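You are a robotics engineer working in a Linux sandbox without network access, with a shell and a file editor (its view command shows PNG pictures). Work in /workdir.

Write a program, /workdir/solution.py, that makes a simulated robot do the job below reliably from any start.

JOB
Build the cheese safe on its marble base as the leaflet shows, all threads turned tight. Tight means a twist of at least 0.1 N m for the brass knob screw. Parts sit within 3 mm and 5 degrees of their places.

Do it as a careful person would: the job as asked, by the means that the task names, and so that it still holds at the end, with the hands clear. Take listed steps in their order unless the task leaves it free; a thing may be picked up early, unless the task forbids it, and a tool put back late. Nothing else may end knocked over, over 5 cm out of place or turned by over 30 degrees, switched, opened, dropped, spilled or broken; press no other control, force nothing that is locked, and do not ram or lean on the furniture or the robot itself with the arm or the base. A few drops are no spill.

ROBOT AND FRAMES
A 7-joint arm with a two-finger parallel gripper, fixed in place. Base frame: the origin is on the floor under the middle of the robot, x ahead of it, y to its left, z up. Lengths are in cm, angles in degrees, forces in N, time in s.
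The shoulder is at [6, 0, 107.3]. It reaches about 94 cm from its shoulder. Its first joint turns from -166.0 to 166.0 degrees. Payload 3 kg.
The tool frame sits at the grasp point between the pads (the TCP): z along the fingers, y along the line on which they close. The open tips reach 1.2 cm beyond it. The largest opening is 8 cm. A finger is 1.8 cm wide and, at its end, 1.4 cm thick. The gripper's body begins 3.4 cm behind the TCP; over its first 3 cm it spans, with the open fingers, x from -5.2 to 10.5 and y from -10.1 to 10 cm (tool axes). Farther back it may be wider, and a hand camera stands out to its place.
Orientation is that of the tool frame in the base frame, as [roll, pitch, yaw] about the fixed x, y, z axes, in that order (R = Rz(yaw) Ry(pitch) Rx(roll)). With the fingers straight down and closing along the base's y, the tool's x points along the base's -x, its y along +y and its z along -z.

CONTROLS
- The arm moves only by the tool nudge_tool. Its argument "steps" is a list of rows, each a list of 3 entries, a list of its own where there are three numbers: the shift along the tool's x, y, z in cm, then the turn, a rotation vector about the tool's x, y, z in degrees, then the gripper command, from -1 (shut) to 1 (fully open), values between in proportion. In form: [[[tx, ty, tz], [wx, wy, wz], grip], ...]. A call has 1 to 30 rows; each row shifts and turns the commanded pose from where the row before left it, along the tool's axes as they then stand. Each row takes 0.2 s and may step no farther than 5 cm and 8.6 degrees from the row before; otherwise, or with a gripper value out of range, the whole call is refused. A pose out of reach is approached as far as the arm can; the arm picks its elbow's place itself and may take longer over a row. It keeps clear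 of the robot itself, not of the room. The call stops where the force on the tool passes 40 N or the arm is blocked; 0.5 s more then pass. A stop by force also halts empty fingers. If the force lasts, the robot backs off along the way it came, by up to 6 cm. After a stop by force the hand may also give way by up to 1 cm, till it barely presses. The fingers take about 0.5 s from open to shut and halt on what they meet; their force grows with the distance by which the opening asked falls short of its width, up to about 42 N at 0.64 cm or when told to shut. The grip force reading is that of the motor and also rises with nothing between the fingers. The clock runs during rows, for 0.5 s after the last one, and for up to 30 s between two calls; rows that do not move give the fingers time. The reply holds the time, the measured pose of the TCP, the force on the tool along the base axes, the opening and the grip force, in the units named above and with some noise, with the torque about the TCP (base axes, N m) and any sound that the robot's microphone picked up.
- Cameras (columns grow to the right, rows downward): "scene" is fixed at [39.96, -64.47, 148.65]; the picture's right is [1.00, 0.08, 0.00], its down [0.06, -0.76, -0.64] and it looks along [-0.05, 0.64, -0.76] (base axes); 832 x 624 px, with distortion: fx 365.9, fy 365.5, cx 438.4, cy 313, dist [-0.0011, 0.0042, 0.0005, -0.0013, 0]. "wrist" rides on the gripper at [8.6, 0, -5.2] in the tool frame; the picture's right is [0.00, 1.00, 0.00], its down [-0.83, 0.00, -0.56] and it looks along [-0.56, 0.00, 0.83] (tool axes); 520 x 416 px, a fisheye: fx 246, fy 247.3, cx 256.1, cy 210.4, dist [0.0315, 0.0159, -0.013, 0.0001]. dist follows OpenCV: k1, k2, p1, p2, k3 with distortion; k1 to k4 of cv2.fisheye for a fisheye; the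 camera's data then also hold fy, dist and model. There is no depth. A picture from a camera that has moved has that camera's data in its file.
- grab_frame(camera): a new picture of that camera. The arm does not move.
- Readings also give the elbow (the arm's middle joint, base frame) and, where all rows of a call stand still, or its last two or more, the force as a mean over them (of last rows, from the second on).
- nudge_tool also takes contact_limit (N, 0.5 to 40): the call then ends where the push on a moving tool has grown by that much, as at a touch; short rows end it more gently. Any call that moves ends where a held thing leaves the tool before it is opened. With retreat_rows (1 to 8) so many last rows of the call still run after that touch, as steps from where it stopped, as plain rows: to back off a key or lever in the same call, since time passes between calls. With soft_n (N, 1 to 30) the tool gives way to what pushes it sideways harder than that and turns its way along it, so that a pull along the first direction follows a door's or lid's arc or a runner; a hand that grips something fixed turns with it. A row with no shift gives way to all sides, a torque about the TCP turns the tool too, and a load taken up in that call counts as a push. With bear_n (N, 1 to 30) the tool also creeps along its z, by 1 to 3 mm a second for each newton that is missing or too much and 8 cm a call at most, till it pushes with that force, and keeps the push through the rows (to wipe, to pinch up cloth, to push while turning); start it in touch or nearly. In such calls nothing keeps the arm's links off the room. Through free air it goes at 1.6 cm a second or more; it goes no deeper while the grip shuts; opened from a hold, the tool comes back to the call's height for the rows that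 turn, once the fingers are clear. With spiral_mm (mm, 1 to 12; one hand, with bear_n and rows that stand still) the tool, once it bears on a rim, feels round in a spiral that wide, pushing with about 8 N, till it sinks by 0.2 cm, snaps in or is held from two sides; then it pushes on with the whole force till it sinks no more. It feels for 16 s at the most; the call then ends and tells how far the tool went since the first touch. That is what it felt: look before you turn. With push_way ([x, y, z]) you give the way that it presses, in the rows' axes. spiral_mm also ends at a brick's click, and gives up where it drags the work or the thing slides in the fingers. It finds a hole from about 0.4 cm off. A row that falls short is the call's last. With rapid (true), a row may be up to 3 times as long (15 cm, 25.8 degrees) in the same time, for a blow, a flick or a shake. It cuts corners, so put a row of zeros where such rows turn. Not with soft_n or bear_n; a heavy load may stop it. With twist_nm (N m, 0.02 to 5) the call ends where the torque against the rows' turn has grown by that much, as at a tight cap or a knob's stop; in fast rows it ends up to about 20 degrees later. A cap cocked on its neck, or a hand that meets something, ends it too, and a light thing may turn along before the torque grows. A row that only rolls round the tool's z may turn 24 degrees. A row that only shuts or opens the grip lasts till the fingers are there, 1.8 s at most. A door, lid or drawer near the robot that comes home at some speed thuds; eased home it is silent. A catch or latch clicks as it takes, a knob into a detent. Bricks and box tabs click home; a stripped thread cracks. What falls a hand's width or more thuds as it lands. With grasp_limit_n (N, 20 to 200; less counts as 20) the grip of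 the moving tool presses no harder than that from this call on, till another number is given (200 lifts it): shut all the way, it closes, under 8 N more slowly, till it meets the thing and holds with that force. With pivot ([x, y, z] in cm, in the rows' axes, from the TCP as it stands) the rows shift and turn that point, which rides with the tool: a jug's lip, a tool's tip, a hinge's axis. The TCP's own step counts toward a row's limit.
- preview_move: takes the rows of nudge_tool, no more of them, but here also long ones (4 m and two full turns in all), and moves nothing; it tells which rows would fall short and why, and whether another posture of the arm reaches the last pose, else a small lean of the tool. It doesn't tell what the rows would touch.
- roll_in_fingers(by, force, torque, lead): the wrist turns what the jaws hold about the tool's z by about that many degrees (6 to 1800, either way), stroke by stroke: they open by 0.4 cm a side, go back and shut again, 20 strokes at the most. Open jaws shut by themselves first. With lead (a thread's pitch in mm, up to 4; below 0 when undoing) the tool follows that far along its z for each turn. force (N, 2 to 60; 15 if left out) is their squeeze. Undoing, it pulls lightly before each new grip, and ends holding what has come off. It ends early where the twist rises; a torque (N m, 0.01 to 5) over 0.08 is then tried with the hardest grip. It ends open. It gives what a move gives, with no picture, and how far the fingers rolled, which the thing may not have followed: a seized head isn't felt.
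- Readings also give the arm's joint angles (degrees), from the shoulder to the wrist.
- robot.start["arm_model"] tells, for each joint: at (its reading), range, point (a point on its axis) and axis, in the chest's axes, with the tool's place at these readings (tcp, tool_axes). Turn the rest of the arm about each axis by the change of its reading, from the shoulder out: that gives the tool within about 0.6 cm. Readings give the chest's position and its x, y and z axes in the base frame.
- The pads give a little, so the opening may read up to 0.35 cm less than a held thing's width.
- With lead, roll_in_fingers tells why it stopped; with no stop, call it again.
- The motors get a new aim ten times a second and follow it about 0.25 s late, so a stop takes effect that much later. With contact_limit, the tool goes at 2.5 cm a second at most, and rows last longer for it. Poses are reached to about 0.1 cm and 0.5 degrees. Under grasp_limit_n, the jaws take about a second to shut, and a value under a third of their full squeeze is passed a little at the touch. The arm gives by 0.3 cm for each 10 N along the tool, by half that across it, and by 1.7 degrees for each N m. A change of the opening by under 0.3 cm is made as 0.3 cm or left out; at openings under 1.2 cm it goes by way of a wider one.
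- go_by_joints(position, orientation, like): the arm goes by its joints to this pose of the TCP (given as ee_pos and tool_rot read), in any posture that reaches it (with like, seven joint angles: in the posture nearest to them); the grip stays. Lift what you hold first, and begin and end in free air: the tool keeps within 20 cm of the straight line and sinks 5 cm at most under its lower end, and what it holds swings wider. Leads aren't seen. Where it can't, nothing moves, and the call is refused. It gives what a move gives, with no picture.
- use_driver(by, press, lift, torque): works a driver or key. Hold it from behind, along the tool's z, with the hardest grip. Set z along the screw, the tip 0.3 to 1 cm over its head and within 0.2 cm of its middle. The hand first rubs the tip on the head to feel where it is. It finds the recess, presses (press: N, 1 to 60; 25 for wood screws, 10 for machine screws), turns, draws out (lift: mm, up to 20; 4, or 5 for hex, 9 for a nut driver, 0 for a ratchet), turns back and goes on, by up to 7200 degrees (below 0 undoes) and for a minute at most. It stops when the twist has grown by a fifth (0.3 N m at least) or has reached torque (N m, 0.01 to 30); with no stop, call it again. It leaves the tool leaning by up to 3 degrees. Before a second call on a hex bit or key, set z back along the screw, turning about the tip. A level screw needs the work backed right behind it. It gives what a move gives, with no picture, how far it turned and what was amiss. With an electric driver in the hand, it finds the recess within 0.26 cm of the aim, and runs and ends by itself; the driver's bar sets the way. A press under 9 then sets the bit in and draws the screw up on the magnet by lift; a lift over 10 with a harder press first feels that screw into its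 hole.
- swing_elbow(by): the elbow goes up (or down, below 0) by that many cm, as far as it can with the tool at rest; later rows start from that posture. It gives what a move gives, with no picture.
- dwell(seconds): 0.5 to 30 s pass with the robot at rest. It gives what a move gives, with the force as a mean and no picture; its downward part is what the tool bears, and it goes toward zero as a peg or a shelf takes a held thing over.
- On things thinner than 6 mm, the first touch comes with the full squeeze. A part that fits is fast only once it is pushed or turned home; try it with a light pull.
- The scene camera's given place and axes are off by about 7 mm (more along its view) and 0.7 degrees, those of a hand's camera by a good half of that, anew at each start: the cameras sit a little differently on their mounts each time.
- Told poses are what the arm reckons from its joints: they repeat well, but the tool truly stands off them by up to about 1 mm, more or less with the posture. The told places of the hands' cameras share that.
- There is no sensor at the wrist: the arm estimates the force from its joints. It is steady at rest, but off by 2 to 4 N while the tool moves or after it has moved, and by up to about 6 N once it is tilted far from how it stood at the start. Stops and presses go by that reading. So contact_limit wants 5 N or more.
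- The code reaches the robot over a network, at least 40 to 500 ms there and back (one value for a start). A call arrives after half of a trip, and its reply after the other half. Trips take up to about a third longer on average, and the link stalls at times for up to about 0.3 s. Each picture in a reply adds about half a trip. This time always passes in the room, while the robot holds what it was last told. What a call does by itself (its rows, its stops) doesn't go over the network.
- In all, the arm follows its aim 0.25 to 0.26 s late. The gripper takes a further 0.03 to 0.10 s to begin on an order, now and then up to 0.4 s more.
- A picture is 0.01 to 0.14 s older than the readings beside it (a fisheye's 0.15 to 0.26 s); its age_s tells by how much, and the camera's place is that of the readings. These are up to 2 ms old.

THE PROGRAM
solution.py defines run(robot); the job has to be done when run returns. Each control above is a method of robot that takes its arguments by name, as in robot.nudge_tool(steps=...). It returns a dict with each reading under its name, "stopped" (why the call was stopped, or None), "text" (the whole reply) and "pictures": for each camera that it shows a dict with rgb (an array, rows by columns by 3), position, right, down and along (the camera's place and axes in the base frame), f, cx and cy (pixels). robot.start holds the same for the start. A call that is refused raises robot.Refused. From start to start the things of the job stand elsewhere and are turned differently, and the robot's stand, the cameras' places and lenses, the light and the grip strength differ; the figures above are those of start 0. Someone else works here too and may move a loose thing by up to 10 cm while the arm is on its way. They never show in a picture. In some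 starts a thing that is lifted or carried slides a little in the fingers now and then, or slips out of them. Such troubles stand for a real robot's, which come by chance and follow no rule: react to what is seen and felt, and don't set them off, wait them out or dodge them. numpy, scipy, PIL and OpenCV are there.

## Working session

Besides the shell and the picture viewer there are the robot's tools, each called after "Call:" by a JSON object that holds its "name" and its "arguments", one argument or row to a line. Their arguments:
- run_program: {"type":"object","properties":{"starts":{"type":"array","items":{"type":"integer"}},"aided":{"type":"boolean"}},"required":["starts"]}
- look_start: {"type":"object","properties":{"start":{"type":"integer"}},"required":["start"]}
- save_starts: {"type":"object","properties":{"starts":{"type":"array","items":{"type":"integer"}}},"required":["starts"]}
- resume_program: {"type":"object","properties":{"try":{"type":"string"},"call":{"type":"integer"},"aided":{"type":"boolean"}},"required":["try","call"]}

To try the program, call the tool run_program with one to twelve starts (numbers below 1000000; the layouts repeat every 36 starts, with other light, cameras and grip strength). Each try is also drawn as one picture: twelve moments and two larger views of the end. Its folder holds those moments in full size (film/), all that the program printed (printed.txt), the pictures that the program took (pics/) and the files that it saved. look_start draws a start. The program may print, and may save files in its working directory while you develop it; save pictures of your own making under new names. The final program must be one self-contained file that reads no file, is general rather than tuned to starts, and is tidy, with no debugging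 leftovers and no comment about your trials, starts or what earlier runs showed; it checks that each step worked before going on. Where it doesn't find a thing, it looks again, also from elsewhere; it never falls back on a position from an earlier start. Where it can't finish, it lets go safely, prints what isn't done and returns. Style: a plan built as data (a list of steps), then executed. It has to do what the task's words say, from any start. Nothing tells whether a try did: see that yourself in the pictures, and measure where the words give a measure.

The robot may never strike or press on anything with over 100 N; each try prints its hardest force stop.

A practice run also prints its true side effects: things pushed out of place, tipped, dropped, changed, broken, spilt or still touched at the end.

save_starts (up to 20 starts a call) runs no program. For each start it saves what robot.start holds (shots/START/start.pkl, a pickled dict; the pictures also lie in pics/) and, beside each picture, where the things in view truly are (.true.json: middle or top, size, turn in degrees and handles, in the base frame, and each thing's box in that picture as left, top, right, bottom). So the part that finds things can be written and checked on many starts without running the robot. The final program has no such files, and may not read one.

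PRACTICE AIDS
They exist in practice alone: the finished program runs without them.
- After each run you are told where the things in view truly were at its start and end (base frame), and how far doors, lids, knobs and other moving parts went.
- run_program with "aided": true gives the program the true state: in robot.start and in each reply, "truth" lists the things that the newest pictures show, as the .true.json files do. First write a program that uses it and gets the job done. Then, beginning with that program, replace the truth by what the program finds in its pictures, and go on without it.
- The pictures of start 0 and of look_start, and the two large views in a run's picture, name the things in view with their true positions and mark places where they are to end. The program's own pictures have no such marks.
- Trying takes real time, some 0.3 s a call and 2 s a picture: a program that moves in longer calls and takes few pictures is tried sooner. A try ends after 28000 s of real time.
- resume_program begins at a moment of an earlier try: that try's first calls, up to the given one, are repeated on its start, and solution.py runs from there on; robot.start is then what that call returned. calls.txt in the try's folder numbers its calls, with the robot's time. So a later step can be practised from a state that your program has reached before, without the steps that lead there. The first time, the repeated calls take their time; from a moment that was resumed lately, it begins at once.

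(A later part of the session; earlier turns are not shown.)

```bash
cd /workdir && cat src/i_job.py src/e_tracing.py
```

```text
# --------------------------------------------------------------------------------------- job

# For the parts that go over the rod: the height of the foot at the end, and the farthest that it may drop.
ON_ROD = {"sleeve": (SLAB, 11), "shelf": (SLAB + SLEEVE_HIGH, 7), "roof": (ROOF_SEAT, 0), "knob": (KNOB_SEAT, 0.3)}
TWIST = 0.35            # N m, for the knob screw


class Job:
    """The steps of the job. Each raises Trouble if it did not work, and can then be run again."""

    def __init__(self, robot):
        self.robot, self.arm = robot, Arm(robot)
        self.bench = Bench(self.arm)
        self.hands = Hands(self.bench)
        self.base = self.views = None

    def find_base(self):
        bench = self.bench
        self.views = bench.survey()
        bench.things, bench.table_z = [], table_height_of(self.views)
        bench.table_tint = table_tint_of(self.views, bench.table_z)
        if not bench.discover("base", bench.chart(self.views), rough=True):
            raise Trouble("the base was not found")
        self.base = bench.one("base")
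        if not bench.calibrate():
            raise Trouble("the base could not be measured")
        for view in self.views:
            view.tool = skewed(view.tool, self.arm.skew)

    def find_parts(self):
        bench = self.bench
        chart = bench.chart(self.views or bench.survey(turned=-8))
        self.views = None
        bench.find_table(chart)
        missing = [kind for kind in LOOKS if not bench.all(kind) and not bench.discover(kind, chart)]
        if set(missing) - {"leaflet"}:
            raise Trouble("not found: " + ", ".join(missing))

    def slide_on(self, kind):
        """Puts a part over the rod; first slides the base aside if the rod is in the arm's way to it."""
        hands, part, (height, drop) = self.hands, self.bench.one(kind), ON_ROD[kind]
        seats = Seat(self.base, Pose(height * Z), ROD_TOP - height, drop).turned(90 if kind == "roof" else 30)
        if kind == "roof" and not hands.held:       # in the hand it hides most of the view
            self.views_round(self.base, 45)
        if kind != "knob" and not (part.carrier or part.lost or part.fallen):
            hands.make_way(self.base, lambda: 0.1 - hands.best_grasp(part, seats, -1)[0], 12, *BY_ROD)
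        hands.transfer(part, seats)

    def bring_base_near(self):
        """Draws the base nearer by its rod if the hand could not get over its far side."""
        self.hands.make_way(self.base, lambda: lack_of_reach(self.base.pose(OVER_SIDES)), 14, *BY_ROD)

    def clear_knob(self):
        """Slides the knob away from the base if the finished safe would leave the hand no room to take it."""
        knob = self.bench.one("knob")

        def lack():
            return 4.8 - norm(np.maximum(np.abs(self.base.pose.inverse()(knob.pose.p)[:2]) - 9.2, 0))

        self.hands.make_way(knob, lack, 9, [grasp for _, grasp in grasps_of(knob, Pose())], HANDLING["knob"].width)

    def next_of(self, kind):
        """Of the parts of a kind that are not in the safe, one that is astray but not hemmed in, or the nearest."""
        return min((part for part in self.bench.all(kind) if part.lost or part.carrier is not self.base),
                   key=lambda part: (part.hemmed_in, isinstance(part.carrier, Thing) and not part.lost,
                                     norm(part.pose.p - SHOULDER)))

    def views_round(self, thing, *yaws):
        self.arm.grip(OPEN)
        return [self.hands.see(thing, lambda: Pose(thing.pose.p, pointing(azimuth(thing.pose.p) + yaw)))
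                for yaw in yaws or (-35, 55, 145)]

    def read_grooves(self):
        """Finds which way each post's grooves face."""
        bench, stand = self.bench, self.bench.one("stand")
        views = self.views_round(stand)
        for post in bench.load(stand):
            fits = [bench.fit(post, views, (0.15, 0.15, 0.03, 0.5, 0.5, 2), post.pose @ Pose.upright((0, 0, 0), yaw))
                    for yaw in range(0, 360, 90)]
            post.pose = max(fits, key=lambda fit: fit.quality).pose
            bench.mend_grooves(post, views)

    def set_post(self, corner):
        x, y = corner
        place = Pose.upright((x, y, SOCKET_FLOOR), heading((-x, -y)) - 45)
        self.hands.transfer(self.next_of("post"), [Seat(self.base, place, SLAB - SOCKET_FLOOR)])

    def measure_posts(self):
        """Measures how the posts lean, and sets one anew if its grooves do not face the other posts."""
        bench = self.bench
        for corner in CORNERS:
            if all(post.lost or post.carrier is not self.base or norm(post.place.p[:2] - corner) > 2
                   for post in bench.all("post")):
                self.set_post(corner)
        views = self.views_round(self.base)
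        for post in bench.all("post"):
            post.pose = bench.fit(post, views, (0.02, 0.02, 0.02, 0.5, 0.5, 1), moves=LEANT_IN_HOLE, enough=0.75).pose
            if bench.mend_grooves(post, views):
                post.hand_to(None)
                post.fallen = True
                raise Trouble("a post is turned the wrong way")

    def bring_rack_near(self):
        """Draws the rack nearer by its nearest panel if the hand could not get at the farthest."""
        rack, rule, panel = self.bench.one("rack"), HANDLING["panel"], self.next_of("panel")
        tops = [(x, y, RACK_HIGH + rule.height + 0.9) for x, y in SLOTS]
        grasps = [panel.place @ Pose(rule.height * Z, pointing(yaw)) for yaw in (0, 180)]
        self.hands.make_way(rack, lambda: lack_of_reach(rack.pose(tops)), 4.5, grasps, rule.width, panel)

    def set_panel(self, side):
        tops = [min((post.place(POST_HIGH * Z) for post in self.bench.all("post")),
                    key=lambda top: norm(top[:2] - CORNERS[corner % 4])) for corner in (side, side + 1)]
        place = Pose.upright((*(tops[0] + tops[1])[:2] / 2, SLAB), heading(tops[1] - tops[0]))
        self.hands.transfer(self.next_of("panel"), Seat(self.base, place, POST_TOP - SLAB, 3).turned(180))

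    def bring_block_near(self):
        """Draws the screwdriver's block nearer if the hand could not lift the screwdriver out."""
        block, driver = self.bench.one("block"), self.bench.one("driver")
        self.hands.make_way(block, lambda: lack_of_reach(driver.pose(DRIVER_OUT)), 9, *BY_BLOCK)

    def push_block_back(self):
        block = self.bench.one("block")
        if norm(block.slid) > 2.5:
            self.hands.slide(block, -block.slid, *BY_BLOCK)

    def set_screw(self):
        """Puts the screw into the knob, turns it down with the fingers and feels how high its head stands."""
        arm, hands, base, screw = self.arm, self.hands, self.base, self.bench.one("screw")
        if screw not in self.bench.memory:
            self.bench.memorise(screw, [0.7 * screw.pose.p + 0.3 * base.pose.p, base.pose.p])
        hands.transfer(screw, Seat(base, Pose((KNOB_TOP - 0.9) * Z), 0.9, 0.4).turned(30))

        def tool():
            return Pose(base.pose((KNOB_TOP + 1.75) * Z), pointing(azimuth(base.pose.p) + 45))

        hands.see(base, tool)
        arm.grip(2.2)
        arm.creep(tool().raised(3))
        self.bench.confirm(base, arm.picture(), 0.15)
        arm.move(tool().raised(3))
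        arm.creep(tool())
        arm.grip(0)
        if arm.width < 0.25:
            screw.lost = True
            raise Trouble("the screw is not in the knob")
        for _ in range(3):
            arm.note(self.robot.roll_in_fingers(by=720, force=15, torque=0.06, lead=0.8))
            if arm.stopped:
                break
        arm.grip(2.2)
        arm.lift(4, 9)
        top = hands.touch(base.pose((KNOB_TOP + 0.4) * Z), tool().R) - KNOB_TOP
        dbg("screw top", top)
        screw.lost = top < 0.15
        if not 0.15 < top < 0.65:
            raise Trouble("the screw did not run in")
        screw.place = Pose((KNOB_TOP - 1.3) * Z)

    def take_driver(self):
        """Takes the screwdriver from its block, along its axis."""
        arm, bench, hands, driver = self.arm, self.bench, self.hands, self.bench.one("driver")
        if driver.home:
            hands.transfer(driver, hands.rests(driver))
        arm.grip(OPEN)
        views = []
        for yaw in (0, 90):
            R = min((pointing(driver.pose.yaw + yaw + flip) for flip in (0, 180)),
                    key=lambda R: abs(wrist_roll(Pose(driver.pose.p, R)) - 45))
            views.append(hands.see(driver, lambda: Pose(driver.pose.p - 2 * toward(hand_yaw(R)), R)))
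        home = driver.home or Seat(driver.carrier, driver.place, BLOCK_HIGH - driver.place.p[2], 0.5)
        driver.pose = bench.fit(driver, views, (0.1, 0.1, 0.05, 0.7, 0.7, 0), frame=driver.pose.raised(2),
                                moves=LEANT_IN_HOLE).pose
        driver.home = home
        hands.pick(driver, home.turned(180))

    def tighten(self):
        arm, bench, hands, base, driver = self.arm, self.bench, self.hands, self.base, self.bench.one("driver")
        rule = HANDLING["driver"]
        self.take_driver()

        def tool(offset=np.zeros(3)):
            R = pointing(azimuth(base.pose.p) + 45)
            return Pose(base.pose(offset + (KNOB_TOP + 1.0) * Z) - R @ driver.place.p, R)

        def check_hold(view):
            hands.measure_hold(driver, view)
            if arm.width < rule.width - 0.3 or tilt_of(driver.place) > 3:
                raise Trouble("the screwdriver has shifted in the fingers")

        check_hold(hands.see(base, tool))
        for offset in OFFSETS[:6]:
            arm.creep(tool())
            view = arm.picture()
            check_hold(view)
            bench.confirm(base, view, 0.15)
            arm.move(tool(offset))
            reply = self.robot.use_driver(by=720, press=10, lift=4, torque=TWIST)
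            arm.note(reply)
            depth = driver.pose.p[2] - base.pose.p[2] - KNOB_TOP
            dbg("driven", reply.get("turned"), arm.stopped, depth)
            arm.move(arm.aim.raised(1.5))
            if "twist" in (reply["stopped"] or "") and depth < 0.7:
                return
        raise Trouble("the screw did not come tight")

    def return_driver(self):
        driver = self.bench.one("driver")
        self.hands.transfer(driver, self.hands.rests(driver))

    def withdraw(self):
        """Sets down what the hand still holds, and takes the hand up and away."""
        if self.hands.held:
            self.hands.put_away(self.hands.held)
        if self.bench.table:
            self.bench.fly(self.arm.aim)


PLAN = ([("find the base", Job.find_base), ("find the parts", Job.find_parts),
         ("slide the sleeve over the rod", Job.slide_on, "sleeve"),
         ("slide the shelf over the rod", Job.slide_on, "shelf"),
         ("bring the base within reach", Job.bring_base_near), ("make room round the knob", Job.clear_knob),
         ("see how the posts are turned", Job.read_grooves)]
        + [(f"set post {i + 1}", Job.set_post, corner) for i, corner in enumerate(CORNERS)]
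        + [("measure the posts", Job.measure_posts), ("bring the panels within reach", Job.bring_rack_near)]
        + [(f"slide in panel {side + 1}", Job.set_panel, side) for side in range(4)]
        + [("put on the roof", Job.slide_on, "roof"), ("put on the knob", Job.slide_on, "knob"),
           ("bring the screwdriver within reach", Job.bring_block_near),
           ("run the screw into the knob", Job.set_screw), ("tighten the screw", Job.tighten),
           ("put the screwdriver back", Job.return_driver), ("push its block back", Job.push_block_back),
           ("take the hand away", Job.withdraw)])


def attempt(job, name, step, *arguments):
    """Runs a step until it has worked, eight times at the most; tells whether it did."""
    dbg_step(job, name)
    for failures in range(8):
        try:
            if failures:
                job.hands.recover()
            step(job, *arguments)
            return True
        except (Trouble, job.robot.Refused) as trouble:
            print(f"{name}: {trouble}")
            dbg("TROUBLE", name, trouble)
    return False


def run(robot):
    job = Job(robot)
    for index, entry in enumerate(PLAN):
        if not attempt(job, *entry):
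            attempt(job, *PLAN[-1])
            print("Not done: " + "; ".join(name for name, *_ in PLAN[index:-1]) + ".")
            return
    print("The cheese safe is built.")

# ------------------------------------------------------------------------------ fallen parts

BINS, BIN_OFFSET, BIN_SIZE = (32, 56, 80), (22, 24, 44), np.float32([0.12, 0.025, 0.035])
SLID_ON_TABLE = grid(x=(1.5, 0.15), y=(1.5, 0.15), rz=(4.5, 1.5))
UPRIGHT, UPSIDE_DOWN, ON_SIDE = np.eye(3), turn(180 * unit(X + Y)), turn(90 * X)
# How a part may lie on something level. Any other way counts as leaning.
LANDINGS = {"sleeve": [UPRIGHT, ON_SIDE], "shelf": [UPRIGHT], "post": [UPRIGHT, ON_SIDE], "panel": [ON_SIDE],
            "roof": [UPRIGHT], "knob": [UPRIGHT, UPSIDE_DOWN, ON_SIDE], "screw": [UPSIDE_DOWN, turn(77 * X)],
            "driver": [ON_SIDE]}
HANGINGS = {"screw": [(UPRIGHT, SHANK - 0.1)]}      # how a part may hang in a slot, and how deep
# The turns about its middle after which a part fills about the same space.
LOOKALIKES = {"post": [turn(a * Z) for a in range(45, 360, 45)], "driver": [turn(90 * Z)], "panel": [turn(90 * Y)],
              "roof": [turn(45 * Z)], "screw": [UPSIDE_DOWN]}


def colour_bins(view, on_table, scale):
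    """Each pixel's colour relative to that of the table within some pixels of it, which evens out the light."""
    colours = tints(cv2.GaussianBlur(view.image, (0, 0), 0.7))
    small, weights = colours[::4, ::4], np.float32(on_table[::4, ::4, None])
    trust = weights
    for _ in range(3):
        sums = np.dstack([small * trust, trust])
        sums = cv2.GaussianBlur(sums, (0, 0), scale / 4) + 0.02 * sums.mean((0, 1))
        table = sums[..., :3] / (sums[..., 3:] + 1e-9)
        trust = weights / (1 + (((small - table) / BIN_SIZE) ** 2).sum(-1, keepdims=True) ** 2)
    colours -= cv2.resize(np.float32(table), colours.shape[1::-1])
    colours[(colours[..., 0] < -1) & (colours[..., 2] < 0.5)] = (-1.5, 0, 0)     # black has no hue
    return np.ravel_multi_index(np.moveaxis((colours / BIN_SIZE + BIN_OFFSET).astype(int), -1, 0), BINS, mode="clip")


def blur_for(kind):
    return 70 if kind in ("shelf", "roof") else 20


def palette(bins, spread):
    """How common each colour is among the given ones, with some spread in brightness."""
    counts = np.bincount(bins, minlength=np.prod(BINS)).reshape(BINS) / max(len(bins), 1)
    return ndimage.gaussian_filter(counts.astype(np.float32), (spread, 0.8, 0.8)).ravel()


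def render(view, items, margin):
    """For each pixel, the distance to the nearest of the (shape, pose) items and its index; -1 for none."""
    height, width = view.image.shape[:2]
    uv = np.stack(np.meshgrid(np.arange(0.5, width, 2), np.arange(0.5, height, 2)), -1).reshape(-1, 2)
    rays, eye, far = view.rays(uv), view.camera.p, 200.0
    distances, indices = np.where(view.frames(uv), far, 0), np.full(len(uv), -1)
    for index, (shape, pose) in enumerate(items + [(view.hand, view.tool)]):
        back, offset = pose.inverse(), pose(shape.middle) - eye
        beyond = norm(offset) ** 2 - (norm(np.ptp(shape.cloud, axis=0)) / 2 + margin) ** 2
        near = np.flatnonzero((rays @ offset > np.sqrt(max(beyond, 0))) | (beyond < 0))
        hit = far * shape.entries(back(eye), back(eye + far * rays[near]), margin)
        nearer = hit < distances[near]
        distances[near[nearer]], indices[near[nearer]] = hit[nearer], index
    return [np.kron(a.reshape(height // 2, -1), np.ones((2, 2), a.dtype))
            for a in (distances.astype(np.float32), indices.astype(np.int8))]


def novelty(view, distances):
    """From 0 to 1, how much each pixel differs from the earlier view, but for changes of light and tiny shifts."""
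    height, width = distances.shape
    uv = np.stack(np.meshgrid(np.arange(width), np.arange(height)), -1).reshape(-1, 2)
    points = view.camera.p + view.rays(uv) * np.maximum(distances, 10).reshape(-1, 1)
    then = view.earlier.sample(view.earlier.project(points).reshape(height, width, 2))
    change = np.nan_to_num(np.log((view.image + 25) / (then + 25)))
    light = np.exp((cv2.medianBlur(np.uint8(np.clip(128 + 200 * change, 0, 255)), 25) - 128.0) / 200)
    now, around = (view.image + 25) / light, np.ones((3, 3))
    change = np.nan_to_num(np.log(now / np.clip(now, cv2.erode(then + 25, around), cv2.dilate(then + 25, around))))
    grey = change.mean(-1, keepdims=True)
    size = (grey[..., 0] ** 2 + 4 * ((change - grey) ** 2).sum(-1)) ** 2
    return size / (size + 0.2 ** 4)


class Clues:
    """Where pictures show a part's colours in place of what is known to be there, or else something new.

    The scene's first item is the table.
    """

    def __init__(self, views, scene, part):
        self.views, self.kind, self.shape = views, part.kind, FALLEN_SHAPES[part.kind]
        self.scene, self.relief, self.floor = scene, Relief(scene, 0), Relief(scene[:1], 0)
        self.distances, indices = map(np.array, zip(*(render(view, scene, 0.2) for view in views)))
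        self.distances[indices < 0] = 0
        bins = np.array([colour_bins(view, index == 0, blur_for(part.kind)) for view, index in zip(views, indices)])
        signs = np.zeros(bins.shape, np.float32)
        for index in np.unique(indices):
            where = indices == index
            signs[where] = ((part.colours / (part.colours + palette(bins[where], 0.7) + 2e-4)) ** 2)[bins[where]]
        signs = [novelty(view, distances) if view.earlier else sign
                 for view, distances, sign in zip(views, self.distances, signs)]
        self.signs = [(sign + cv2.morphologyEx(sign, cv2.MORPH_CLOSE, np.ones((7, 7)))) / 2 for sign in signs]
        self.size = np.ptp(self.shape.cloud, axis=0)
        points = (np.random.default_rng(0).random((20000, 3)) - 0.5) * (self.size + 2) + self.shape.middle
        depths, gap = self.shape.depths(points), min(0.9, 0.4 * self.size.max())
        self.inside, self.outside = points[depths > 0], points[(depths < -gap / 2) & (depths > -gap)]

    def at(self, points):
        """From 0 to 1, how much the pictures speak for the part being at each point."""
        total, count = 0, min(1.0, 0.2 * len(self.views))
        for view, distances, signs in zip(self.views, self.distances, self.signs):
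            u, v = np.clip(view.project(points) + 0.5, 0, np.array(signs.shape[::-1]) - 1).astype(int).T
            shown = np.linalg.norm(points - view.camera.p, axis=-1) < distances[v, u].T + 0.6
            total, count = total + shown * signs[v, u].T, count + shown
        return total / count

    def cover(self, pose):
        """How well the part would cover the clues, as far as it is not sunk into something."""
        within, without = (self.at(points[points[:, 2] > self.relief.at(points)])
                           for points in (pose(self.inside[:150]), pose(self.outside[:300])))
        return within.mean() - without.mean() if len(within) and len(without) else 0.0

    def spots(self, low, high, count):
        """The likeliest places for the part in a box, among those that are near to something it could rest on."""
        size = self.size
        ticks = [np.arange(a, b, np.clip(size.min() / 2, 0.5, 0.9)) for a, b in zip(low, high)]
        level = np.stack(np.meshgrid(*ticks[:2], [0.0], indexing="ij"), -1)[:, :, 0]
        score = ndimage.uniform_filter(np.stack([np.float32(self.at(level + z * Z)) for z in ticks[2]], -1), 2)
        best = np.argsort(-score, axis=None)[:20000]
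        spots = np.transpose([t[i] for t, i in zip(ticks, np.unravel_index(best, score.shape))])
        spots = spots[spots[:, 2] - self.relief.widened(2).at(spots) < size.max() + 0.3]
        for _ in range(count):
            if len(spots):
                yield spots[0]
                spots = spots[np.linalg.norm((spots - spots[0])[:, :2], axis=1) > 3]

    def settle(self, spot):
        """Breeds resting poses around a spot toward those that cover the clues best.

        Gives the best score, and (pose, whether it is level) for each of the part's landings, for leaning,
        and for being wedged in among things that may have given way.
        """
        shape, size, rng, relief = self.shape, self.size, np.random.default_rng(0), self.relief.widened(-0.25)
        landings = [(R, 0) for R in LANDINGS[self.kind]] + HANGINGS.get(self.kind, []) + [(None, 0), (None, 12)]
        score, found = 0.0, []
        for landing, sunk in landings:
            level = landing is not None
            inside, outside = (points[points[:, 2] > (sunk if level and sunk else -np.inf)][:number]
                               for points, number in ((self.inside, 50), (self.outside, 40)))
            centre = inside.mean(0)
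            R = turn(rng.uniform(0, 360, (200, 1)) * Z) @ landing if level else Rotation.random(1000, rng).as_matrix()
            p = spot - np.einsum("nij,nj->ni", R, rng.choice(inside, len(R)) - centre)
            for scale in np.geomspace(1, 0.12, 14):
                turns = R.transpose(0, 2, 1)
                bodies = (shape.cloud - centre) @ turns + p[:, None]
                over = relief.gap(bodies)
                p[:, 2] -= np.clip(0 if not level else np.inf, over, np.minimum(over + sunk, self.floor.gap(bodies)))
                within, without = (self.at((points - centre) @ turns + p[:, None]) for points in (inside, outside))
                scores = within.mean(1) - 0.7 * without.mean(1)
                best = np.argsort(-scores)[:12 if level else 40]
                pose = Pose(p[best[0]], R[best[0]]) @ Pose(-centre)
                jolts = rng.normal(size=(8 * len(best), 6)) * scale * (1, 1, 1, not level, not level, 1)
                jolts[:len(best)] = 0
                p = np.tile(p[best], (8, 1)) + jolts[:, :3] * (0.15 + 0.04 * size.max())
                R = turn(jolts[:, 3:] * 90 / (3 + size.max())) @ np.tile(R[best], (8, 1, 1))
            score, found = max(score, scores.max()), found + [(pose, level)]
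        return score, found

    def misfit(self, pose):
        """How far the part would hover over what is known, and how much of it would be sunk into that."""
        points = pose(self.shape.cloud)
        depths = np.max([shape.depths(at.inverse()(points)) for shape, at in self.scene], 0)
        sunk = np.clip(depths - 0.1, 0, 0.5)[self.shape.cloud[:, 2] > (SHANK if self.kind == "screw" else -1)]
        return max(self.relief.widened(1).gap(points), 0) + 4 * sunk.mean()

    def merit(self, fit):
        """How much speaks for a fit. So few of the screw's edges show that those of a slot could outnumber them."""
        if self.kind != "screw":
            return fit.support
        level = min(abs(fit.pose.lean - lean) for lean in (0, 77, 180)) < 4
        return fit.quality * min(1.0, fit.count / 45) + self.cover(fit.pose) + 0.15 * level

    def fit_lookalikes(self, views, pose, level):
        """Of the poses nearby that fill about the same space, the best fit. A misfit counts against its quality."""
        shape, scale, fits = self.shape, min(1.0, self.size.max() / 5), []

        def refined(start, *options):
            fit = fit_fallen(views, self.kind, start, *options)
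            fit.quality -= 0.3 * self.misfit(fit.pose)
            return fit

        for R in [np.eye(3)] + LOOKALIKES.get(self.kind, []):
            start = turned_about_middle(shape, pose, R)
            frame = Pose(start(shape.middle), None if level else start.R)
            if level:
                start = next(sweep(views, shape, start, frame, scale * SLID_ON_TABLE), start)
            else:
                start = climb(views, shape, start, frame, [0.5 * scale] * 3 + [5, 5, 10 * (self.kind not in SPINLESS)])
            fits.append(refined(start, level, 0.5))
        return refined(max(fits, key=self.merit).pose, False, 0.3)


def turned_about_middle(shape, pose, R):
    return pose @ Pose(shape.middle - R @ shape.middle, R)


def fit_fallen(views, kind, pose, level=False, doubt=1.0):
    """Refines the pose of a part that may lie anyhow, or that stays as level as it is."""
    shape = FALLEN_SHAPES[kind]
    tips, spin = min(8.0, 40 / np.ptp(shape.cloud, axis=0).max()), 0 if kind in SPINLESS else 6
    frame = Pose(pose(shape.middle), None if level else pose.R)
    spread = doubt * np.array([0.4, 0.4, 0, 0, 0, 6] if level else [0.4, 0.4, 0.4, tips, tips, spin])
    fit = fit_pose(views, shape, pose, spread, frame, reaches=(7, 5, 4, 3, 2, 1.5, 1.5)[-3 - round(4 * doubt):])
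    dbg_fit(kind, views, shape, pose, fit, "fallen")
    return fit


def turn_by_grooves(views, pose):
    """The quarter turn of an upright post after which its grooves lie where its top shows dark notches."""
    notches = pose([[POST_HIGH * Z + out * toward(yaw) + side * toward(yaw + 90)
                     for out in (0.68, 0.82, 0.95) for side in (-0.15, 0, 0.15)] for yaw in range(0, 360, 90)])
    brightness = sum((np.log(view.sample(view.project(notches)).sum(-1) + 10).mean(1) for view in views
                      if view.shows(pose([(POST_HIGH + 0.2) * Z]))[0]), np.zeros(4))
    return 90 * int((brightness + np.roll(brightness, -1)).argmin())
```

```bash
cd /workdir && sed -n 95,233p src/d_vision.py; cat dev/dbg.py; cat dev/force.py dev/f1.py dev/build.py dev/ev.sh
```

```text
        line = uv[:, None] + offsets[None, :, None] * normals[:, None]
        side = normals[:, None, ::-1] * (1, -1)
        colours = sum(self.sample(line + s * side) for s in (-1.2, 0, 1.2)) / 3
        return offsets[1:-1], edge_strength(colours[:, 2:] - colours[:, :-2], contrasts[:, None])

    def match(self, uv, normals, contrasts, reach):
        """The best edge along each normal: its offset in pixels and its strength."""
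        offsets, strength = self.profiles(uv, normals, contrasts, reach + 0.5)
        left, middle, right = strength[:, :-2], strength[:, 1:-1], strength[:, 2:]
        peaks = np.where((middle >= left) & (middle > right), middle, 0)
        best = (np.sqrt(peaks) * np.exp(-0.5 * (offsets[1:-1] / reach) ** 2)).argmax(1)
        i = np.arange(len(uv))
        a, b, c = left[i, best], middle[i, best], right[i, best]
        fine = np.clip(0.5 * (a - c) / np.minimum(a - 2 * b + c, -1e-6), -0.5, 0.5)
        return offsets[1:-1][best] + 0.5 * fine, peaks[i, best]


class Fit:
    """The outcome of an edge fit."""

    def __init__(self, x, errors, strengths):
        self.x, self.count = x, len(errors)
        self.agreeing = (np.abs(errors) < 0.8) & (strengths > 2.5)
        self.quality = float(self.agreeing.mean()) if self.count else 0.0
        self.pose = None

    @property
    def support(self):
        """How many more points agree than chance would give."""
        return (self.quality - 0.45) * self.count


def fit_edges(sightings, spread, reaches, start=None):
    """Fits parameters x, whose prior is zero with the given spread, to the edges in the pictures.

    Each sighting is (view, shape, place); place(x) gives the shape's pose and the camera's.
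    """
    spread = np.array(spread, float)
    free = np.flatnonzero(spread > 0)
    x = np.zeros(len(spread)) if start is None else np.array(start, float)
    errors = strengths = np.zeros(0)
    for reach in reaches:
        found = []
        for view, shape, place in sightings:
            pose, view.camera = place(x)
            points, uv, normals, contrasts = view.sight(shape, pose)
            if len(points):
                offsets, strength = view.match(uv, normals, contrasts, reach)
                found.append((view, place, points, normals, (uv * normals).sum(1) + offsets, strength))
        if not found:
            return Fit(x, np.zeros(0), np.zeros(0))

        def residuals(x):
            parts = []
            for view, place, points, normals, aims, _ in found:
                pose, camera = place(x)
                parts.append((view.project(pose(points), camera) * normals).sum(1) - aims)
            return np.concatenate(parts)

        strengths = np.concatenate([entry[-1] for entry in found])
        errors = residuals(x)
        slopes = np.array([residuals(x + 1e-3 * np.eye(len(x))[i]) - errors for i in free]).T / 1e-3
        trust = strengths ** 2 / (strengths ** 2 + 36)
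        prior, step = spread[free] ** -2, np.zeros(len(free))
        for scale in np.geomspace(reach, max(0.35, reach / 5), 6):
            weights = trust / (1 + ((errors + slopes @ step) / scale) ** 2) ** 2
            step = -np.linalg.solve(slopes.T @ (slopes * weights[:, None]) + np.diag(prior),
                                    slopes.T @ (weights * errors) + prior * x[free])
        x[free] += step
        errors = errors + slopes @ step
    return Fit(x, errors, strengths)


def grid(**axes):
    """All combinations of shifts (x, y, z) and turns (rx, ry, rz), each given as (extent, step)."""
    ticks = [np.arange(-extent, extent + step / 2, step) for extent, step in
             (axes.get(name, (0, 1)) for name in ("x", "y", "z", "rx", "ry", "rz"))]
    return np.stack(np.meshgrid(*ticks), -1).reshape(-1, 6)


def edge_scorer(views, shape, pose, frame):
    """A function that tells how well a shape's edges show after each of some moves of a frame."""
    within, sights = frame.inverse() @ pose, []
    for view in views:
        points, _, normals, contrasts = view.sight(shape, pose)
        pick = np.random.default_rng(0).permutation(len(points))[:200 // len(views)]
        if len(pick):
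            sights.append((view, within(points[pick]), normals[pick], contrasts[pick]))

    def scores(moves, width=1.5):
        turns, total = turn(moves[:, 3:]).transpose(0, 2, 1), np.zeros(len(moves))
        for view, points, normals, contrasts in sights:
            uv = view.project(frame(points @ turns + moves[:, None, :3]))
            strength = edge_strength(view.sample(uv + width * normals) - view.sample(uv - width * normals), contrasts)
            total += (strength ** 2 / (strength ** 2 + 15 ** 2)).sum(1)
        return total

    return scores


def sweep(views, shape, pose, frame, moves):
    """The poses that the moves of a frame give a shape, those whose edges show best first."""
    scorer = edge_scorer(views, shape, pose, frame)
    scores = np.concatenate([scorer(batch) for batch in np.array_split(moves, len(moves) // 1000 + 1)])
    while scores.max() > 0:
        best = moves[scores.argmax()]
        yield frame.varied(best) @ frame.inverse() @ pose
        scores[(np.abs(moves - best) <= 0.21 * np.ptp(moves, axis=0)).all(1)] = 0


def climb(views, shape, pose, frame, size):
    """Breeds moves of a frame, of about the given size, toward the pose at which a shape's edges show best."""
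    scorer, rng, best = edge_scorer(views, shape, pose, frame), np.random.default_rng(0), np.zeros((30, 6))
    for scale in np.geomspace(1, 0.12, 7):
        moves = np.vstack([best, np.tile(best, (19, 1)) + scale * np.array(size) * rng.normal(size=(570, 6))])
        best = moves[np.argsort(-scorer(moves, 1.5 + 1.5 * scale), kind="stable")[:30]]
    return frame.varied(best[0]) @ frame.inverse() @ pose


def fit_pose(views, shape, pose, spread, frame=None, moves=None, enough=0.88, reaches=(4, 3, 2, 1.5, 1.5)):
    """Refines a shape's pose. The spread says how far it may shift and turn in the given frame.

    Where that doesn't fit well enough, it starts again from the most promising of the moves.
    """
    frame = frame or pose
    within = frame.inverse() @ pose

    def refine(start):
        origin = start @ within.inverse()
        fit = fit_edges([(view, shape, lambda x, view=view: (origin.varied(x) @ within, view.camera))
                         for view in views], spread, reaches)
        fit.pose = origin.varied(fit.x) @ within
        return fit

    near = refine(pose)
    if moves is None or near.quality >= enough:
        return near
    others = [refine(start) for start in islice(sweep(views, shape, pose, frame, moves), 3)]
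    return max([near] + others, key=lambda fit: fit.quality + 0.05 * (fit is near))


import pickle, time, atexit
np.set_printoptions(suppress=True, precision=2, linewidth=200)
_SKIP=('clock','ee_pos','tool_rot','wrist_force','torque','width','grasp_force','joint angles','elbow','chest position','chest axes','mean force','stopped')
_LOG=open('trace.txt','w'); _REC=dict(views=[],fits=[],steps=[],shapes={}); _N=[0]
_NAMES={'marble base':'base','beech spacer sleeve':'sleeve','round cheese shelf':'shelf','grooved post':'post','gauze panel':'panel','green safe roof':'roof','white china knob':'knob','brass knob screw':'screw','post holder':'stand','panel holder':'rack','screwdriver holder':'block','cross screwdriver':'driver'}
def dbg(*a): print(*[round(float(x),2) if isinstance(x,(float,np.floating)) else tuple(round(float(y),2) for y in x) if isinstance(x,tuple) else x for x in a],file=_LOG,flush=True)
def dbg_reply(o):
    _REC.setdefault('arm',[]).append((_N[0],o['ee_pos'],o['tool_rot'],o['elbow'],o['joint angles']))
    dbg('  .',_N[0],o['clock'],o['ee_pos'],o['tool_rot'],o.get('mean force',o['wrist_force']),'E%s J%s'%(o['elbow'],o['joint angles']) if 0 else '',o['width'],(o['stopped'] or '')[:90],*[l[:200] for l in o['text'].split('\n') if l.split(':')[0] not in _SKIP and not l.startswith(('joints allow','stopped in row','truth'))])
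def dbg_fit(kind,views,shape,pose,fit,tag=''):
    dbg('   fit',len(_REC['fits']),tag,kind,[v.index for v in views],'q%.2f'%fit.quality,'n%d'%fit.count,np.r_[fit.pose.p-pose.p,turn_of(fit.pose.R@pose.R.T)],'|',fit.pose.p,fit.pose.yaw,_truth(kind,fit.pose,views[-1]))
    _REC['fits'].append((kind,tag,[(v.index,v.camera.p,v.camera.R,[(_key(s),p.p,p.R) for s,p in v.blockers]) for v in views],_key(shape),pose.p,pose.R,fit.pose.p,fit.pose.R,fit.quality))
def _key(s):
    k=hash((s.rows.round(2).tobytes(),len(s.solids),len(s.walls))); _REC['shapes'].setdefault(k,(s.rows.astype(np.float32),s.walls,s.solids)); return k
def _truth(kind,pose,v):
    T=[t for t in v.truth if _NAMES.get(t['name'])==kind]
    if not T: return ''
    mid=pose([0,0,SHAPES[kind].cloud[:,2].max()/2]); t=min(T,key=lambda t:norm(t['centre']-mid))
    return f"T {mid-t['centre']} {wrap(pose.yaw-t['yaw']):.0f} tilt {t['tilt']}"
def _state(b):
    P=lambda p:None if p is None else (p.p,p.R)
    return dict(call=_N[0],mount=P(b.arm.mount),told=P(b.arm.told_mount),opening=b.arm.opening,skew=b.arm.skew,table=(b.table_z,b.table_tint,P(b.table)),
        things=[(t.kind,P(t.place),-1 if t.carrier is b.arm else b.things.index(t.carrier) if t.carrier else None) for t in b.things],
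        extra=[(t.lost,t.fallen,None if t.colours is None or not(t.lost or t.fallen or t.carrier is b.arm or t.kind in('driver','screw')) else (np.flatnonzero(t.colours>1e-6).astype(np.int32),t.colours[t.colours>1e-6]),t.home and (b.things.index(t.home.carrier),P(t.home.place),t.home.mouth,t.home.drop)) for t in b.things])
def dbg_guess(b,part,views,low,high,count,hunch):
    _REC.setdefault('guesses',[]).append(dict(_state(b),part=b.things.index(part),views=[v.index for v in views],earlier=[v.earlier and v.earlier.index for v in views],box=(np.array(low),np.array(high),count),hunch=hunch and (hunch.p,hunch.R)))
def dbg_step(job,name):
    dbg('STEP',name,'call',_N[0],'cpu %.0f'%time.process_time()); b=job.bench; P=lambda p:None if p is None else (p.p,p.R)
    _REC['steps'].append(dict(_state(b),name=name)); _STEP[0]=name; _JOB[0]=job
_STEP=[None]; _JOB=[None]
_picture=Arm.picture
def _pic(self):
    v=_picture(self); v.index=len(_REC['views']); v.truth=_LAST[0].get('truth',[])
    _REC['views'].append(dict(call=_N[0],tool=(v.tool.p,v.tool.R),width=self.width,f=v.focal,c=v.centre,dist=v.distortion,truth=v.truth)); dbg('   view',v.index,'call',_N[0]); return v
Arm.picture=_pic; _LAST=[None]
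_SEEN={}
def _watch(o):
    for t in o.get('truth',[]):
        k=_NAMES.get(t['name'],t['name'])
        if k in('post','panel'): continue
        c=np.array(t['centre']); old=_SEEN.get(k); _SEEN[k]=(c,_N[0])
        if old is not None and norm(c-old[0])>1 and abs(c[2]-old[0][2])<.3 and c[2]<(83 if k=='base' else 77): dbg('MOVED',k,old[0],'->',c,'calls',old[1],_N[0])
def dbg_truth(kind):
    dbg('TRUTH',kind,[(t['centre'],t['yaw'],t['tilt']) for t in _LAST[0].get('truth',[]) if _NAMES.get(t['name'])==kind and (kind not in('post','panel') or t['tilt']>3 or abs(t['centre'][2]-80.8)>.3 and kind=='post' or kind=='panel' and min(abs(t['centre'][2]-z) for z in (79.7,81.1))>.3)])
class _Robot:
    def __init__(s,r): s._r=r; s.start=r.start; s.Refused=r.Refused
    def __getattr__(s,n):
        def call(**k):
            if _N[0]>CAP[0]: raise SystemExit('too many calls')
            _N[0]+=1; _LAST[0]=getattr(s._r,n)(**k); _watch(_LAST[0]); return _LAST[0]
        return call
_run=run
RESUME=None; CAP=[850]; TRIES=[99]
_recover=Hands.recover
def _rec(self):
    TRIES[0]-=1
    if TRIES[0]<0: raise SystemExit('too many troubles')
    _recover(self)
Hands.recover=_rec
def run(robot):
    robot=_Robot(robot)
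    try:
        if RESUME:
            folder,name=RESUME; st=[s for s in pickle.load(open(f'/workdir/runs/{folder}/rec.pkl','rb'))['steps'] if s['name']==name][-1] if isinstance(folder,str) else folder
            _N[0]=st['call']; robot.start=dict(robot.start); robot.start['pictures']=robot.grab_frame(camera='wrist')['pictures']
            init=Job.__init__
            def restore(job,r):
                init(job,r); b=job.bench; job.arm.mount=Pose(*st['mount']); job.arm.told_mount=Pose(*st['told']); job.arm.opening=st['opening']; job.arm.skew=st.get('skew',np.zeros(2)); job.arm.aim=skewed(job.arm.aim,job.arm.skew); b.table_z,b.table_tint,b.table=*st['table'][:2],Pose(*st['table'][2])
                b.things=[Thing(k,Pose(*p)) for k,p,_ in st['things']]
                for t,(_,_,c) in zip(b.things,st['things']): t.carrier=None if c is None else job.arm if c<0 else b.things[c]
                for t,(l,f,c,h) in zip(b.things,st.get('extra',[])):
                    t.lost,t.fallen=l,f; t.home=h and Seat(b.things[h[0]],Pose(*h[1]),h[2],h[3])
                    if c: t.colours=np.zeros(np.prod(BINS),np.float32); t.colours[c[0]]=c[1]
                if job.hands.held: job.hands.goals=job.hands.rests(job.hands.held)
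                job.base=b.one('base'); job.views=None; job.arm.picture()
            Job.__init__=restore; del PLAN[:[p[0] for p in PLAN].index(name)]
        _run(robot)
    finally:
        dbg('END cpu %.0f'%time.process_time()); pickle.dump(_REC,open('rec.pkl','wb'))

# forced drops for testing the recovery: FORCE = {kind: [numbers of the carries of that kind that are dropped]}
_follow,_pick=Arm.follow,Hands.pick; _LEFT=[None]; _CARRIES={}; _RNG=[None]
def _pick2(self,part,seats):
    _LEFT[0]=None; grip=self.arm.grip; n=_CARRIES[part.kind]=_CARRIES.get(part.kind,0)+1
    if _RNG[0] is None: _RNG[0]=np.random.default_rng(int(abs(self.arm.mount.p.sum())*1e6)+SEED)
    if n in FORCE.get(part.kind,()):
        _LEFT[0]=max(.8,_RNG[0].uniform(-.1,1.05)*(norm((seats[0].pose().p-part.pose.p)[:2])+seats[0].pose(seats[0].mouth).p[2]-part.pose.p[2]+6)); dbg('WILL DROP after',_LEFT[0])
    _pick(self,part,seats)
def _follow2(self,path,*a,**k):
    job=_JOB[0]
    if _LEFT[0] is not None and job.hands.held and len(path):
        d=np.cumsum([norm(b.p-a.p) for a,b in zip([self.aim,*path],path)]); n=int((d<_LEFT[0]).sum()); _LEFT[0]-=d[-1]
        if n<len(path):
            _LEFT[0]=None; _follow(self,path[:n+1],False,self.width+.9); dbg('FORCED DROP',job.hands.held.kind,job.hands.held.pose.p); self.follow([],True)
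            raise Trouble('it slipped out of the fingers (forced)')
    return _follow(self,path,*a,**k)
Arm.follow,Hands.pick=_follow2,_pick2; SEED=0

CAP[0]=1000; TRIES[0]=9; FORCE={}
_run0=run
def run(robot):
    rng=np.random.default_rng(int(abs(sum(robot.start['pictures']['wrist']['position']))*1e4)+SEED)
    FORCE['panel']=[int(rng.integers(1,5))]; FORCE[str(rng.choice(KINDS))]=[1]; dbg('FORCE',FORCE); _run0(robot)
KINDS=['knob','knob','sleeve','shelf','roof','driver']
"""build.py [final] | [resume RUN 'step name'] | [tail files]"""
import glob,sys,re,pickle
s=''.join(open(f).read() for f in sorted(glob.glob('/workdir/src/*.py')))
a=sys.argv[1:]
if a[:1]==['final']:
    s=''.join(l for l in s.splitlines(True) if not re.match(r'\s*dbg\w*\(',l))
else:
    s+=open('/workdir/dev/dbg.py').read()
    if a[:1]==['resume']:
        import numpy as np
        folder=glob.glob(f'/workdir/runs/{a[1]}*')[0]; st=[x for x in pickle.load(open(folder+'/rec.pkl','rb'))['steps'] if x['name'].startswith(a[2])][-1]
        if not isinstance(st['table'][2],tuple):
            g={}; exec(open('/workdir/dev/lib.py').read(),g); t=g['table_of'](g['Run'](folder.split('/')[-1]),st); st['table']=(*st['table'][:2],(t.p,t.R))
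        s+=f"\nRESUME=(pickle.loads({pickle.dumps(st)!r}),{st['name']!r})\n"; print('resume',folder.split('workdir/')[1],'call',st['call']); a=a[3:]
    for f in a: s+=open(f).read()
open('/workdir/solution.py','w').write(s); compile(s,'solution.py','exec')
#!/bin/bash
# events of a run
grep -v '^  \. \|^   view\|^   fit\|^elbow\|^TRUTH .* \[\]$' runs/$1/trace.txt | awk '/^guess/{n++; if(n>1) next; sub(/\) \(.*/,""); } !/^guess/{n=0} {print}' | cut -c1-${2:-110}
```

```bash
cd /workdir && cat src/f_arm.py | sed -n 95,264p; cat dev/t_guess.py
```

```text
    for low, high in boxes:
        shape.block(low, high)
    return shape.cloud


BODY_CLOUD = cloud_of(HAND_BOXES)


@cache
def finger_cloud(opening):
    return cloud_of(finger_boxes(opening))


def hand_cloud(opening):
    return np.vstack([BODY_CLOUD, finger_cloud(opening)])


def clearance(tool, opening, cloud):
    """How far the hand and the forearm stay from the points. The fingers' gap counts fourfold."""
    cloud = cloud[np.abs(cloud[:, :2] - tool.p[:2]).max(1) < 35]
    if not len(cloud):
        return 20.0
    local = tool.inverse()(cloud)

    def gap(beyond):
        return (np.linalg.norm(np.maximum(beyond, 0), axis=1) + np.minimum(beyond.max(1), 0)).min(initial=20)

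    close = local[np.abs(local).max(1) < 9]
    gaps = [gap(np.maximum(low - local, local - high)) for low, high in HAND_BOXES]
    gaps += [4 * gap(np.maximum(low - close, close - high)) for low, high in finger_boxes(opening)]
    gaps.append(gap(np.c_[np.hypot(local[:, 0], local[:, 1]) - 5.3, np.abs(local[:, 2] + 18.5) - 8.7]))

    wrist = wrist_of(tool)
    elbow = elbow_of(wrist)
    fork = wrist + 7.5 * unit(np.cross(wrist - elbow, tool.R[:, 2]))
    for a, b in ((wrist, elbow), (fork, elbow), (wrist, fork)):
        share = np.clip((cloud - a) @ (b - a) / norm(b - a) ** 2, 0, 1)
        gaps.append(np.linalg.norm(cloud - a - share[:, None] * (b - a), axis=1).min() - LINK_RADIUS)
    return min(gaps)


def eased(length, pace, first, last):
    """Shares of a way, in steps that grow from first to pace and shrink again to last."""
    rising, falling = [], []
    while sum(rising) + sum(falling) < length or not falling:
        up, down = min(pace, first * 1.8 ** len(rising)), min(pace, last * 1.8 ** len(falling))
        if down <= up or not falling:
            falling.append(down)
        else:
            rising.append(up)
    steps = np.array(rising + falling[::-1])
    return np.cumsum(steps) / steps.sum()


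def station_of(pose):
    """A pose of the tool as numbers that can be blended: its place, its heading and its tilt."""
    yaw = hand_yaw(pose.R)
    return np.r_[pose.p, yaw, turn_of(pointing(yaw).T @ pose.R)]


def pose_at(station):
    return Pose(station[:3], pointing(station[3]) @ turn(station[4:]))


def through(stations, pace):
    """Poses along the way through the stations, at most a pace apart, with a soft start and end."""
    legs = np.diff(stations, axis=0)
    turns = np.abs(legs[:, 3]) + np.linalg.norm(legs[:, 4:], axis=1)
    marks = np.r_[0, np.cumsum(np.maximum(np.linalg.norm(legs[:, :3], axis=1), turns * pace / 7.5) + 1e-6)]
    stops = marks[-1] * eased(marks[-1], pace, min(0.7, pace), min(0.3, pace))
    return [pose_at(station) for station in np.array([np.interp(stops, marks, c) for c in np.transpose(stations)]).T]


def straight(start, end, pace):
    a, b = station_of(start), station_of(end)
    b[3] = a[3] + wrap(b[3] - a[3])
    return through([a, b], pace)


def skewed(tool, skew):
    """A pose of the tool with the small lean, about the arm's line and across it, that its joints do not tell."""
    return Pose(tool.p, turn(turn(azimuth(tool.p) * Z) @ np.r_[skew, 0]) @ tool.R)


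class Arm:
    """The robot's controls in terms of poses."""

    def __init__(self, robot):
        self.robot, self.opening, self.last_view, self.skew = robot, OPEN, None, np.zeros(2)
        self.note(robot.start)
        self.told_mount = self.mount = self.pose.inverse() @ told_camera(robot.start["pictures"]["wrist"])

    def note(self, reply, aim=None, pressing=False):
        """Takes over a reply. The aim is the commanded pose, which the arm follows in small jumps."""
        told = Pose(reply["ee_pos"], Rotation.from_euler("xyz", reply["tool_rot"], degrees=True).as_matrix())
        self.pose = skewed(told, self.skew)
        self.width, self.stopped = reply["width"], reply["stopped"]
        self.last_joint, self.elbow = reply["joint angles"][6], reply["elbow"]
        if aim is None or self.stopped:
            self.aim = self.pose
        elif pressing:
            self.aim = aim
        else:
            self.aim = Pose(self.pose.p + np.clip(aim.p - self.pose.p, -0.08, 0.08),
                            turn(np.clip(turn_of(aim.R @ self.pose.R.T), -0.33, 0.33)) @ self.pose.R)
        dbg_reply(reply)

    def follow(self, path, pressing=False, opening=None, **options):
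        """Goes through the poses and then rests, with a new opening if one is given; tells whether it got there."""
        poses, grips = [self.aim, *path], [self.opening] * len(path)
        self.opening = self.opening if opening is None else float(np.clip(opening, 0, OPEN))
        poses, grips = poses + [poses[-1]] * 3, grips + [self.opening] * 3
        for i in range(0, len(grips), 30):
            batch = poses[i:i + 31]
            told = [skewed(pose, -self.skew) for pose in batch]
            steps = [a.inverse() @ b for a, b in zip(told, told[1:])]
            rows = [[s.p.tolist(), turn_of(s.R).tolist(), 2 * grip / OPEN - 1] for s, grip in zip(steps, grips[i:])]
            self.note(self.robot.nudge_tool(steps=rows, **options), batch[-1], pressing)
            if "left the tool" in (self.stopped or ""):
                raise Trouble("it slipped out of the fingers")
            if self.stopped:
                return False
        return True

    def go(self, path, **options):
        """A move that expects to meet nothing."""
        if not self.follow(path, **options):
            raise Trouble(f"the arm was stopped ({self.stopped})")

    def move(self, goal, pace=2.0):
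        self.go(straight(self.aim, goal, pace))

    def creep(self, goal, limit=9.0):
        """A slow move among things that expects to meet nothing."""
        spare = min(1.2, spare_reach(self.aim), spare_reach(goal))
        self.go([within_reach(pose, spare) for pose in straight(self.aim, goal, 1.5)], contact_limit=limit)

    def feel(self, goal, limit=6.0, pace=0.2):
        """A slow straight move that ends at a touch; tells whether it got to the goal."""
        return self.follow(straight(self.aim, goal, pace), pressing=True, contact_limit=limit)

    def feel_round(self, force):
        """Bears down on what the tool touches, and feels in a spiral for where it sinks in."""
        self.follow([], bear_n=force, spiral_mm=5, push_way=(-self.pose.R[2]).tolist())

    def stations_to(self, goal):
        """The present station and the goal's, turned the way round that the last joint can go."""
        a, b = station_of(self.aim), station_of(goal)
        rolled = wrap(wrist_roll(self.aim) + self.last_joint) - self.last_joint
        b[3] = a[3] + wrist_roll(goal) + azimuth(goal.p) - rolled - azimuth(self.aim.p)
        return a, b

    def raise_elbow(self):
        """Brings the elbow back up if it has swivelled aside."""
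        sag = elbow_of(wrist_of(self.pose))[2] - self.elbow[2]
        if sag > 4 and tilt_of(self.pose) < 30:
            dbg("elbow", sag)
            self.note(self.robot.swing_elbow(by=sag), self.aim)

    def lift(self, by, limit=15.0):
        self.creep(within_reach(self.aim.raised(by), 0.3), limit)

    def grip(self, opening):
        self.follow([], True, opening)

    def picture(self):
        picture = self.robot.grab_frame(camera="wrist")["pictures"]["wrist"]
        self.pose = skewed(Pose(self.pose.p, told_camera(picture).R @ self.told_mount.R.T), self.skew)
        self.last_view = View(picture, self.pose, self.width, self.mount)
        return self.last_view
"""t_guess.py RUN i[,i..] : replays recorded guesses()"""
exec(open('/workdir/dev/drops.py').read())
import time
def dbg(*a): print('     ',*[round(float(x),2) if isinstance(x,(float,np.floating)) else tuple(round(float(y),2) for y in x) if isinstance(x,tuple) else x for x in a])
ims=[]
for i in map(int,sys.argv[2].split(',')):
    R,b,part,V,st=guess_world(sys.argv[1],i); t0=time.time(); sh=FALLEN_SHAPES[part.kind]
    print(i,[(t['centre'],t['tilt']) for t in V[0].truth if NAMES.get(t['name'])==part.kind])
    G=b.guesses(part,V,*st['box'],st['hunch'] and Pose(*st['hunch'])); print('  t%.0f'%(time.time()-t0))
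    f=max(G,key=lambda e:e[0]+e[1].quality)[1]
    ims+=[label(overlay(v,[(sh,f.pose)],300),i) for v in V[:5]]
save('t',ims,5)
```

```bash
cd /workdir; grep -h "^guess panel" runs/05[0-9]*/trace.txt | sed 's/) (.*//' | awk '{print $3,$4,$5}' | tr -d '(),' | awk '{s=int($1*10)/10; q=int($2*10)/10; c[s" "q]++} END{for(k in c) print k, c[k]}' | sort -n | column -c 160; grep -n "guess panel\|TRUTH panel\|TROUBLE" runs/057_start24/trace.txt | cut -c1-150 | head -24; sed -n 1,60p src/c_parts.py | grep -n -i "panel" 
```

```text
381:TROUBLE slide in panel 2 it slipped out of the fingers (forced)
403:TRUTH panel [([66.7, 31.3, 81.5], -36.0, 0)]
413:guess panel (0.3, 0.48) 557 [66.72 31.33 81.59] 179.89 (0.1, 0.48, 0.48) (90.0, 180.0, 180.0)
423:guess panel (0.3, 0.48) 557 [66.73 31.33 81.59] 179.9 (0.21, 0.48, 0.14) (90.0, 180.0, 91.0)
433:guess panel (0.29, 0.48) 557 [66.72 31.33 81.6 ] 179.91 (0.12, 0.48, 0.29) (90.0, 180.0, 175.0)
443:guess panel (0.19, 0.16) 515 [70.   34.1  84.71] 78.34 (0.11, 0.08, 0.16) (90.0, 155.0, 78.0)
462:guess panel (0.32, 0.49) 556 [66.7  31.37 81.59] 179.84 (0.19, 0.49, 0.48, 0.48) (90.0, 180.0, 0.0, 180.0)
463:TRUTH panel [([66.7, 31.3, 81.5], -36.0, 0)]
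483:guess panel (0.32, 0.49) 556 [66.72 31.36 81.59] 179.83 (0.25, 0.49, 0.48, 0.48) (90.0, 180.0, 0.0, 180.0)
493:guess panel (0.28, 0.5) 560 [66.73 31.35 81.58] 179.77 (0.11, 0.5, 0.15) (90.0, 180.0, 91.0)
494:TRUTH panel [([66.7, 31.3, 81.5], -36.0, 0)]
514:guess panel (0.3, 0.49) 556 [66.71 31.36 81.6 ] 179.91 (0.26, 0.49, 0.48, 0.49) (90.0, 180.0, 0.0, 180.0)
524:guess panel (0.27, 0.29) 560 [67.73 30.6  81.61] 179.78 (0.12, 0.29, 0.18) (90.0, 180.0, 30.0)
525:TRUTH panel [([66.7, 31.3, 81.5], -36.0, 0)]
545:guess panel (0.3, 0.46) 554 [66.72 31.36 81.59] 179.78 (0.13, 0.46, 0.46, 0.1) (90.0, 180.0, 0.0, 87.0)
555:guess panel (0.28, 0.46) 554 [66.72 31.35 81.6 ] 179.79 (0.09, 0.46, 0.16) (90.0, 180.0, 119.0)
556:TRUTH panel [([66.7, 31.3, 81.5], -36.0, 0)]
592:guess panel (0.33, 0.49) 557 [66.73 31.34 81.59] 179.9 (0.1, 0.49, 0.21) (90.0, 180.0, 90.0)
602:guess panel (0.2, 0.17) 534 [69.94 34.03 84.46] 75.14 (0.11, 0.17, 0.14) (90.0, 75.0, 77.0)
612:guess panel (0.17, 0.04) 447 [65.66 34.82 81.53] 71.2 (0.09, 0.08, 0.04) (90.0, 87.0, 71.0)
622:guess panel (0.16, 0.06) 378 [68.83 34.92 80.34] 58.1 (0.12, 0.04, 0.06) (90.0, 91.0, 58.0)
641:guess panel (0.29, 0.5) 560 [66.72 31.35 81.6 ] 179.77 (0.24, 0.5, 0.49, 0.5) (90.0, 180.0, 180.0, 180.0)
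651:guess panel (0.29, 0.49) 560 [66.72 31.35 81.6 ] 179.79 (0.05, 0.49, 0.11) (90.0, 180.0, 79.0)
652:TRUTH panel [([66.7, 31.3, 81.5], -36.0, 0)]
6:SLEEVE_HIGH, SHELF_HIGH, POST_HIGH, PANEL_HIGH = 4.2, 2.2, 12.0, 9.9
8:PANEL_LONG, BAR, DRIVER_LONG, OVAL = 12.9, 1.4, 20.6, 0.94
51:def panel_shape():
53:    shape = Shape().outline(rectangle(PANEL_LONG, 0.6), PANEL_HIGH, 0.45, GREEN)
54:    for x, y in rectangle(PANEL_LONG, 0.6):
55:        shape.line((x, y, 2), (x, y, PANEL_HIGH), 0.9, -np.sign(x) * X)
56:    return shape.block((-PANEL_LONG / 2, -0.3, 0), (PANEL_LONG / 2, 0.3, PANEL_HIGH))bash: column: command not found
```

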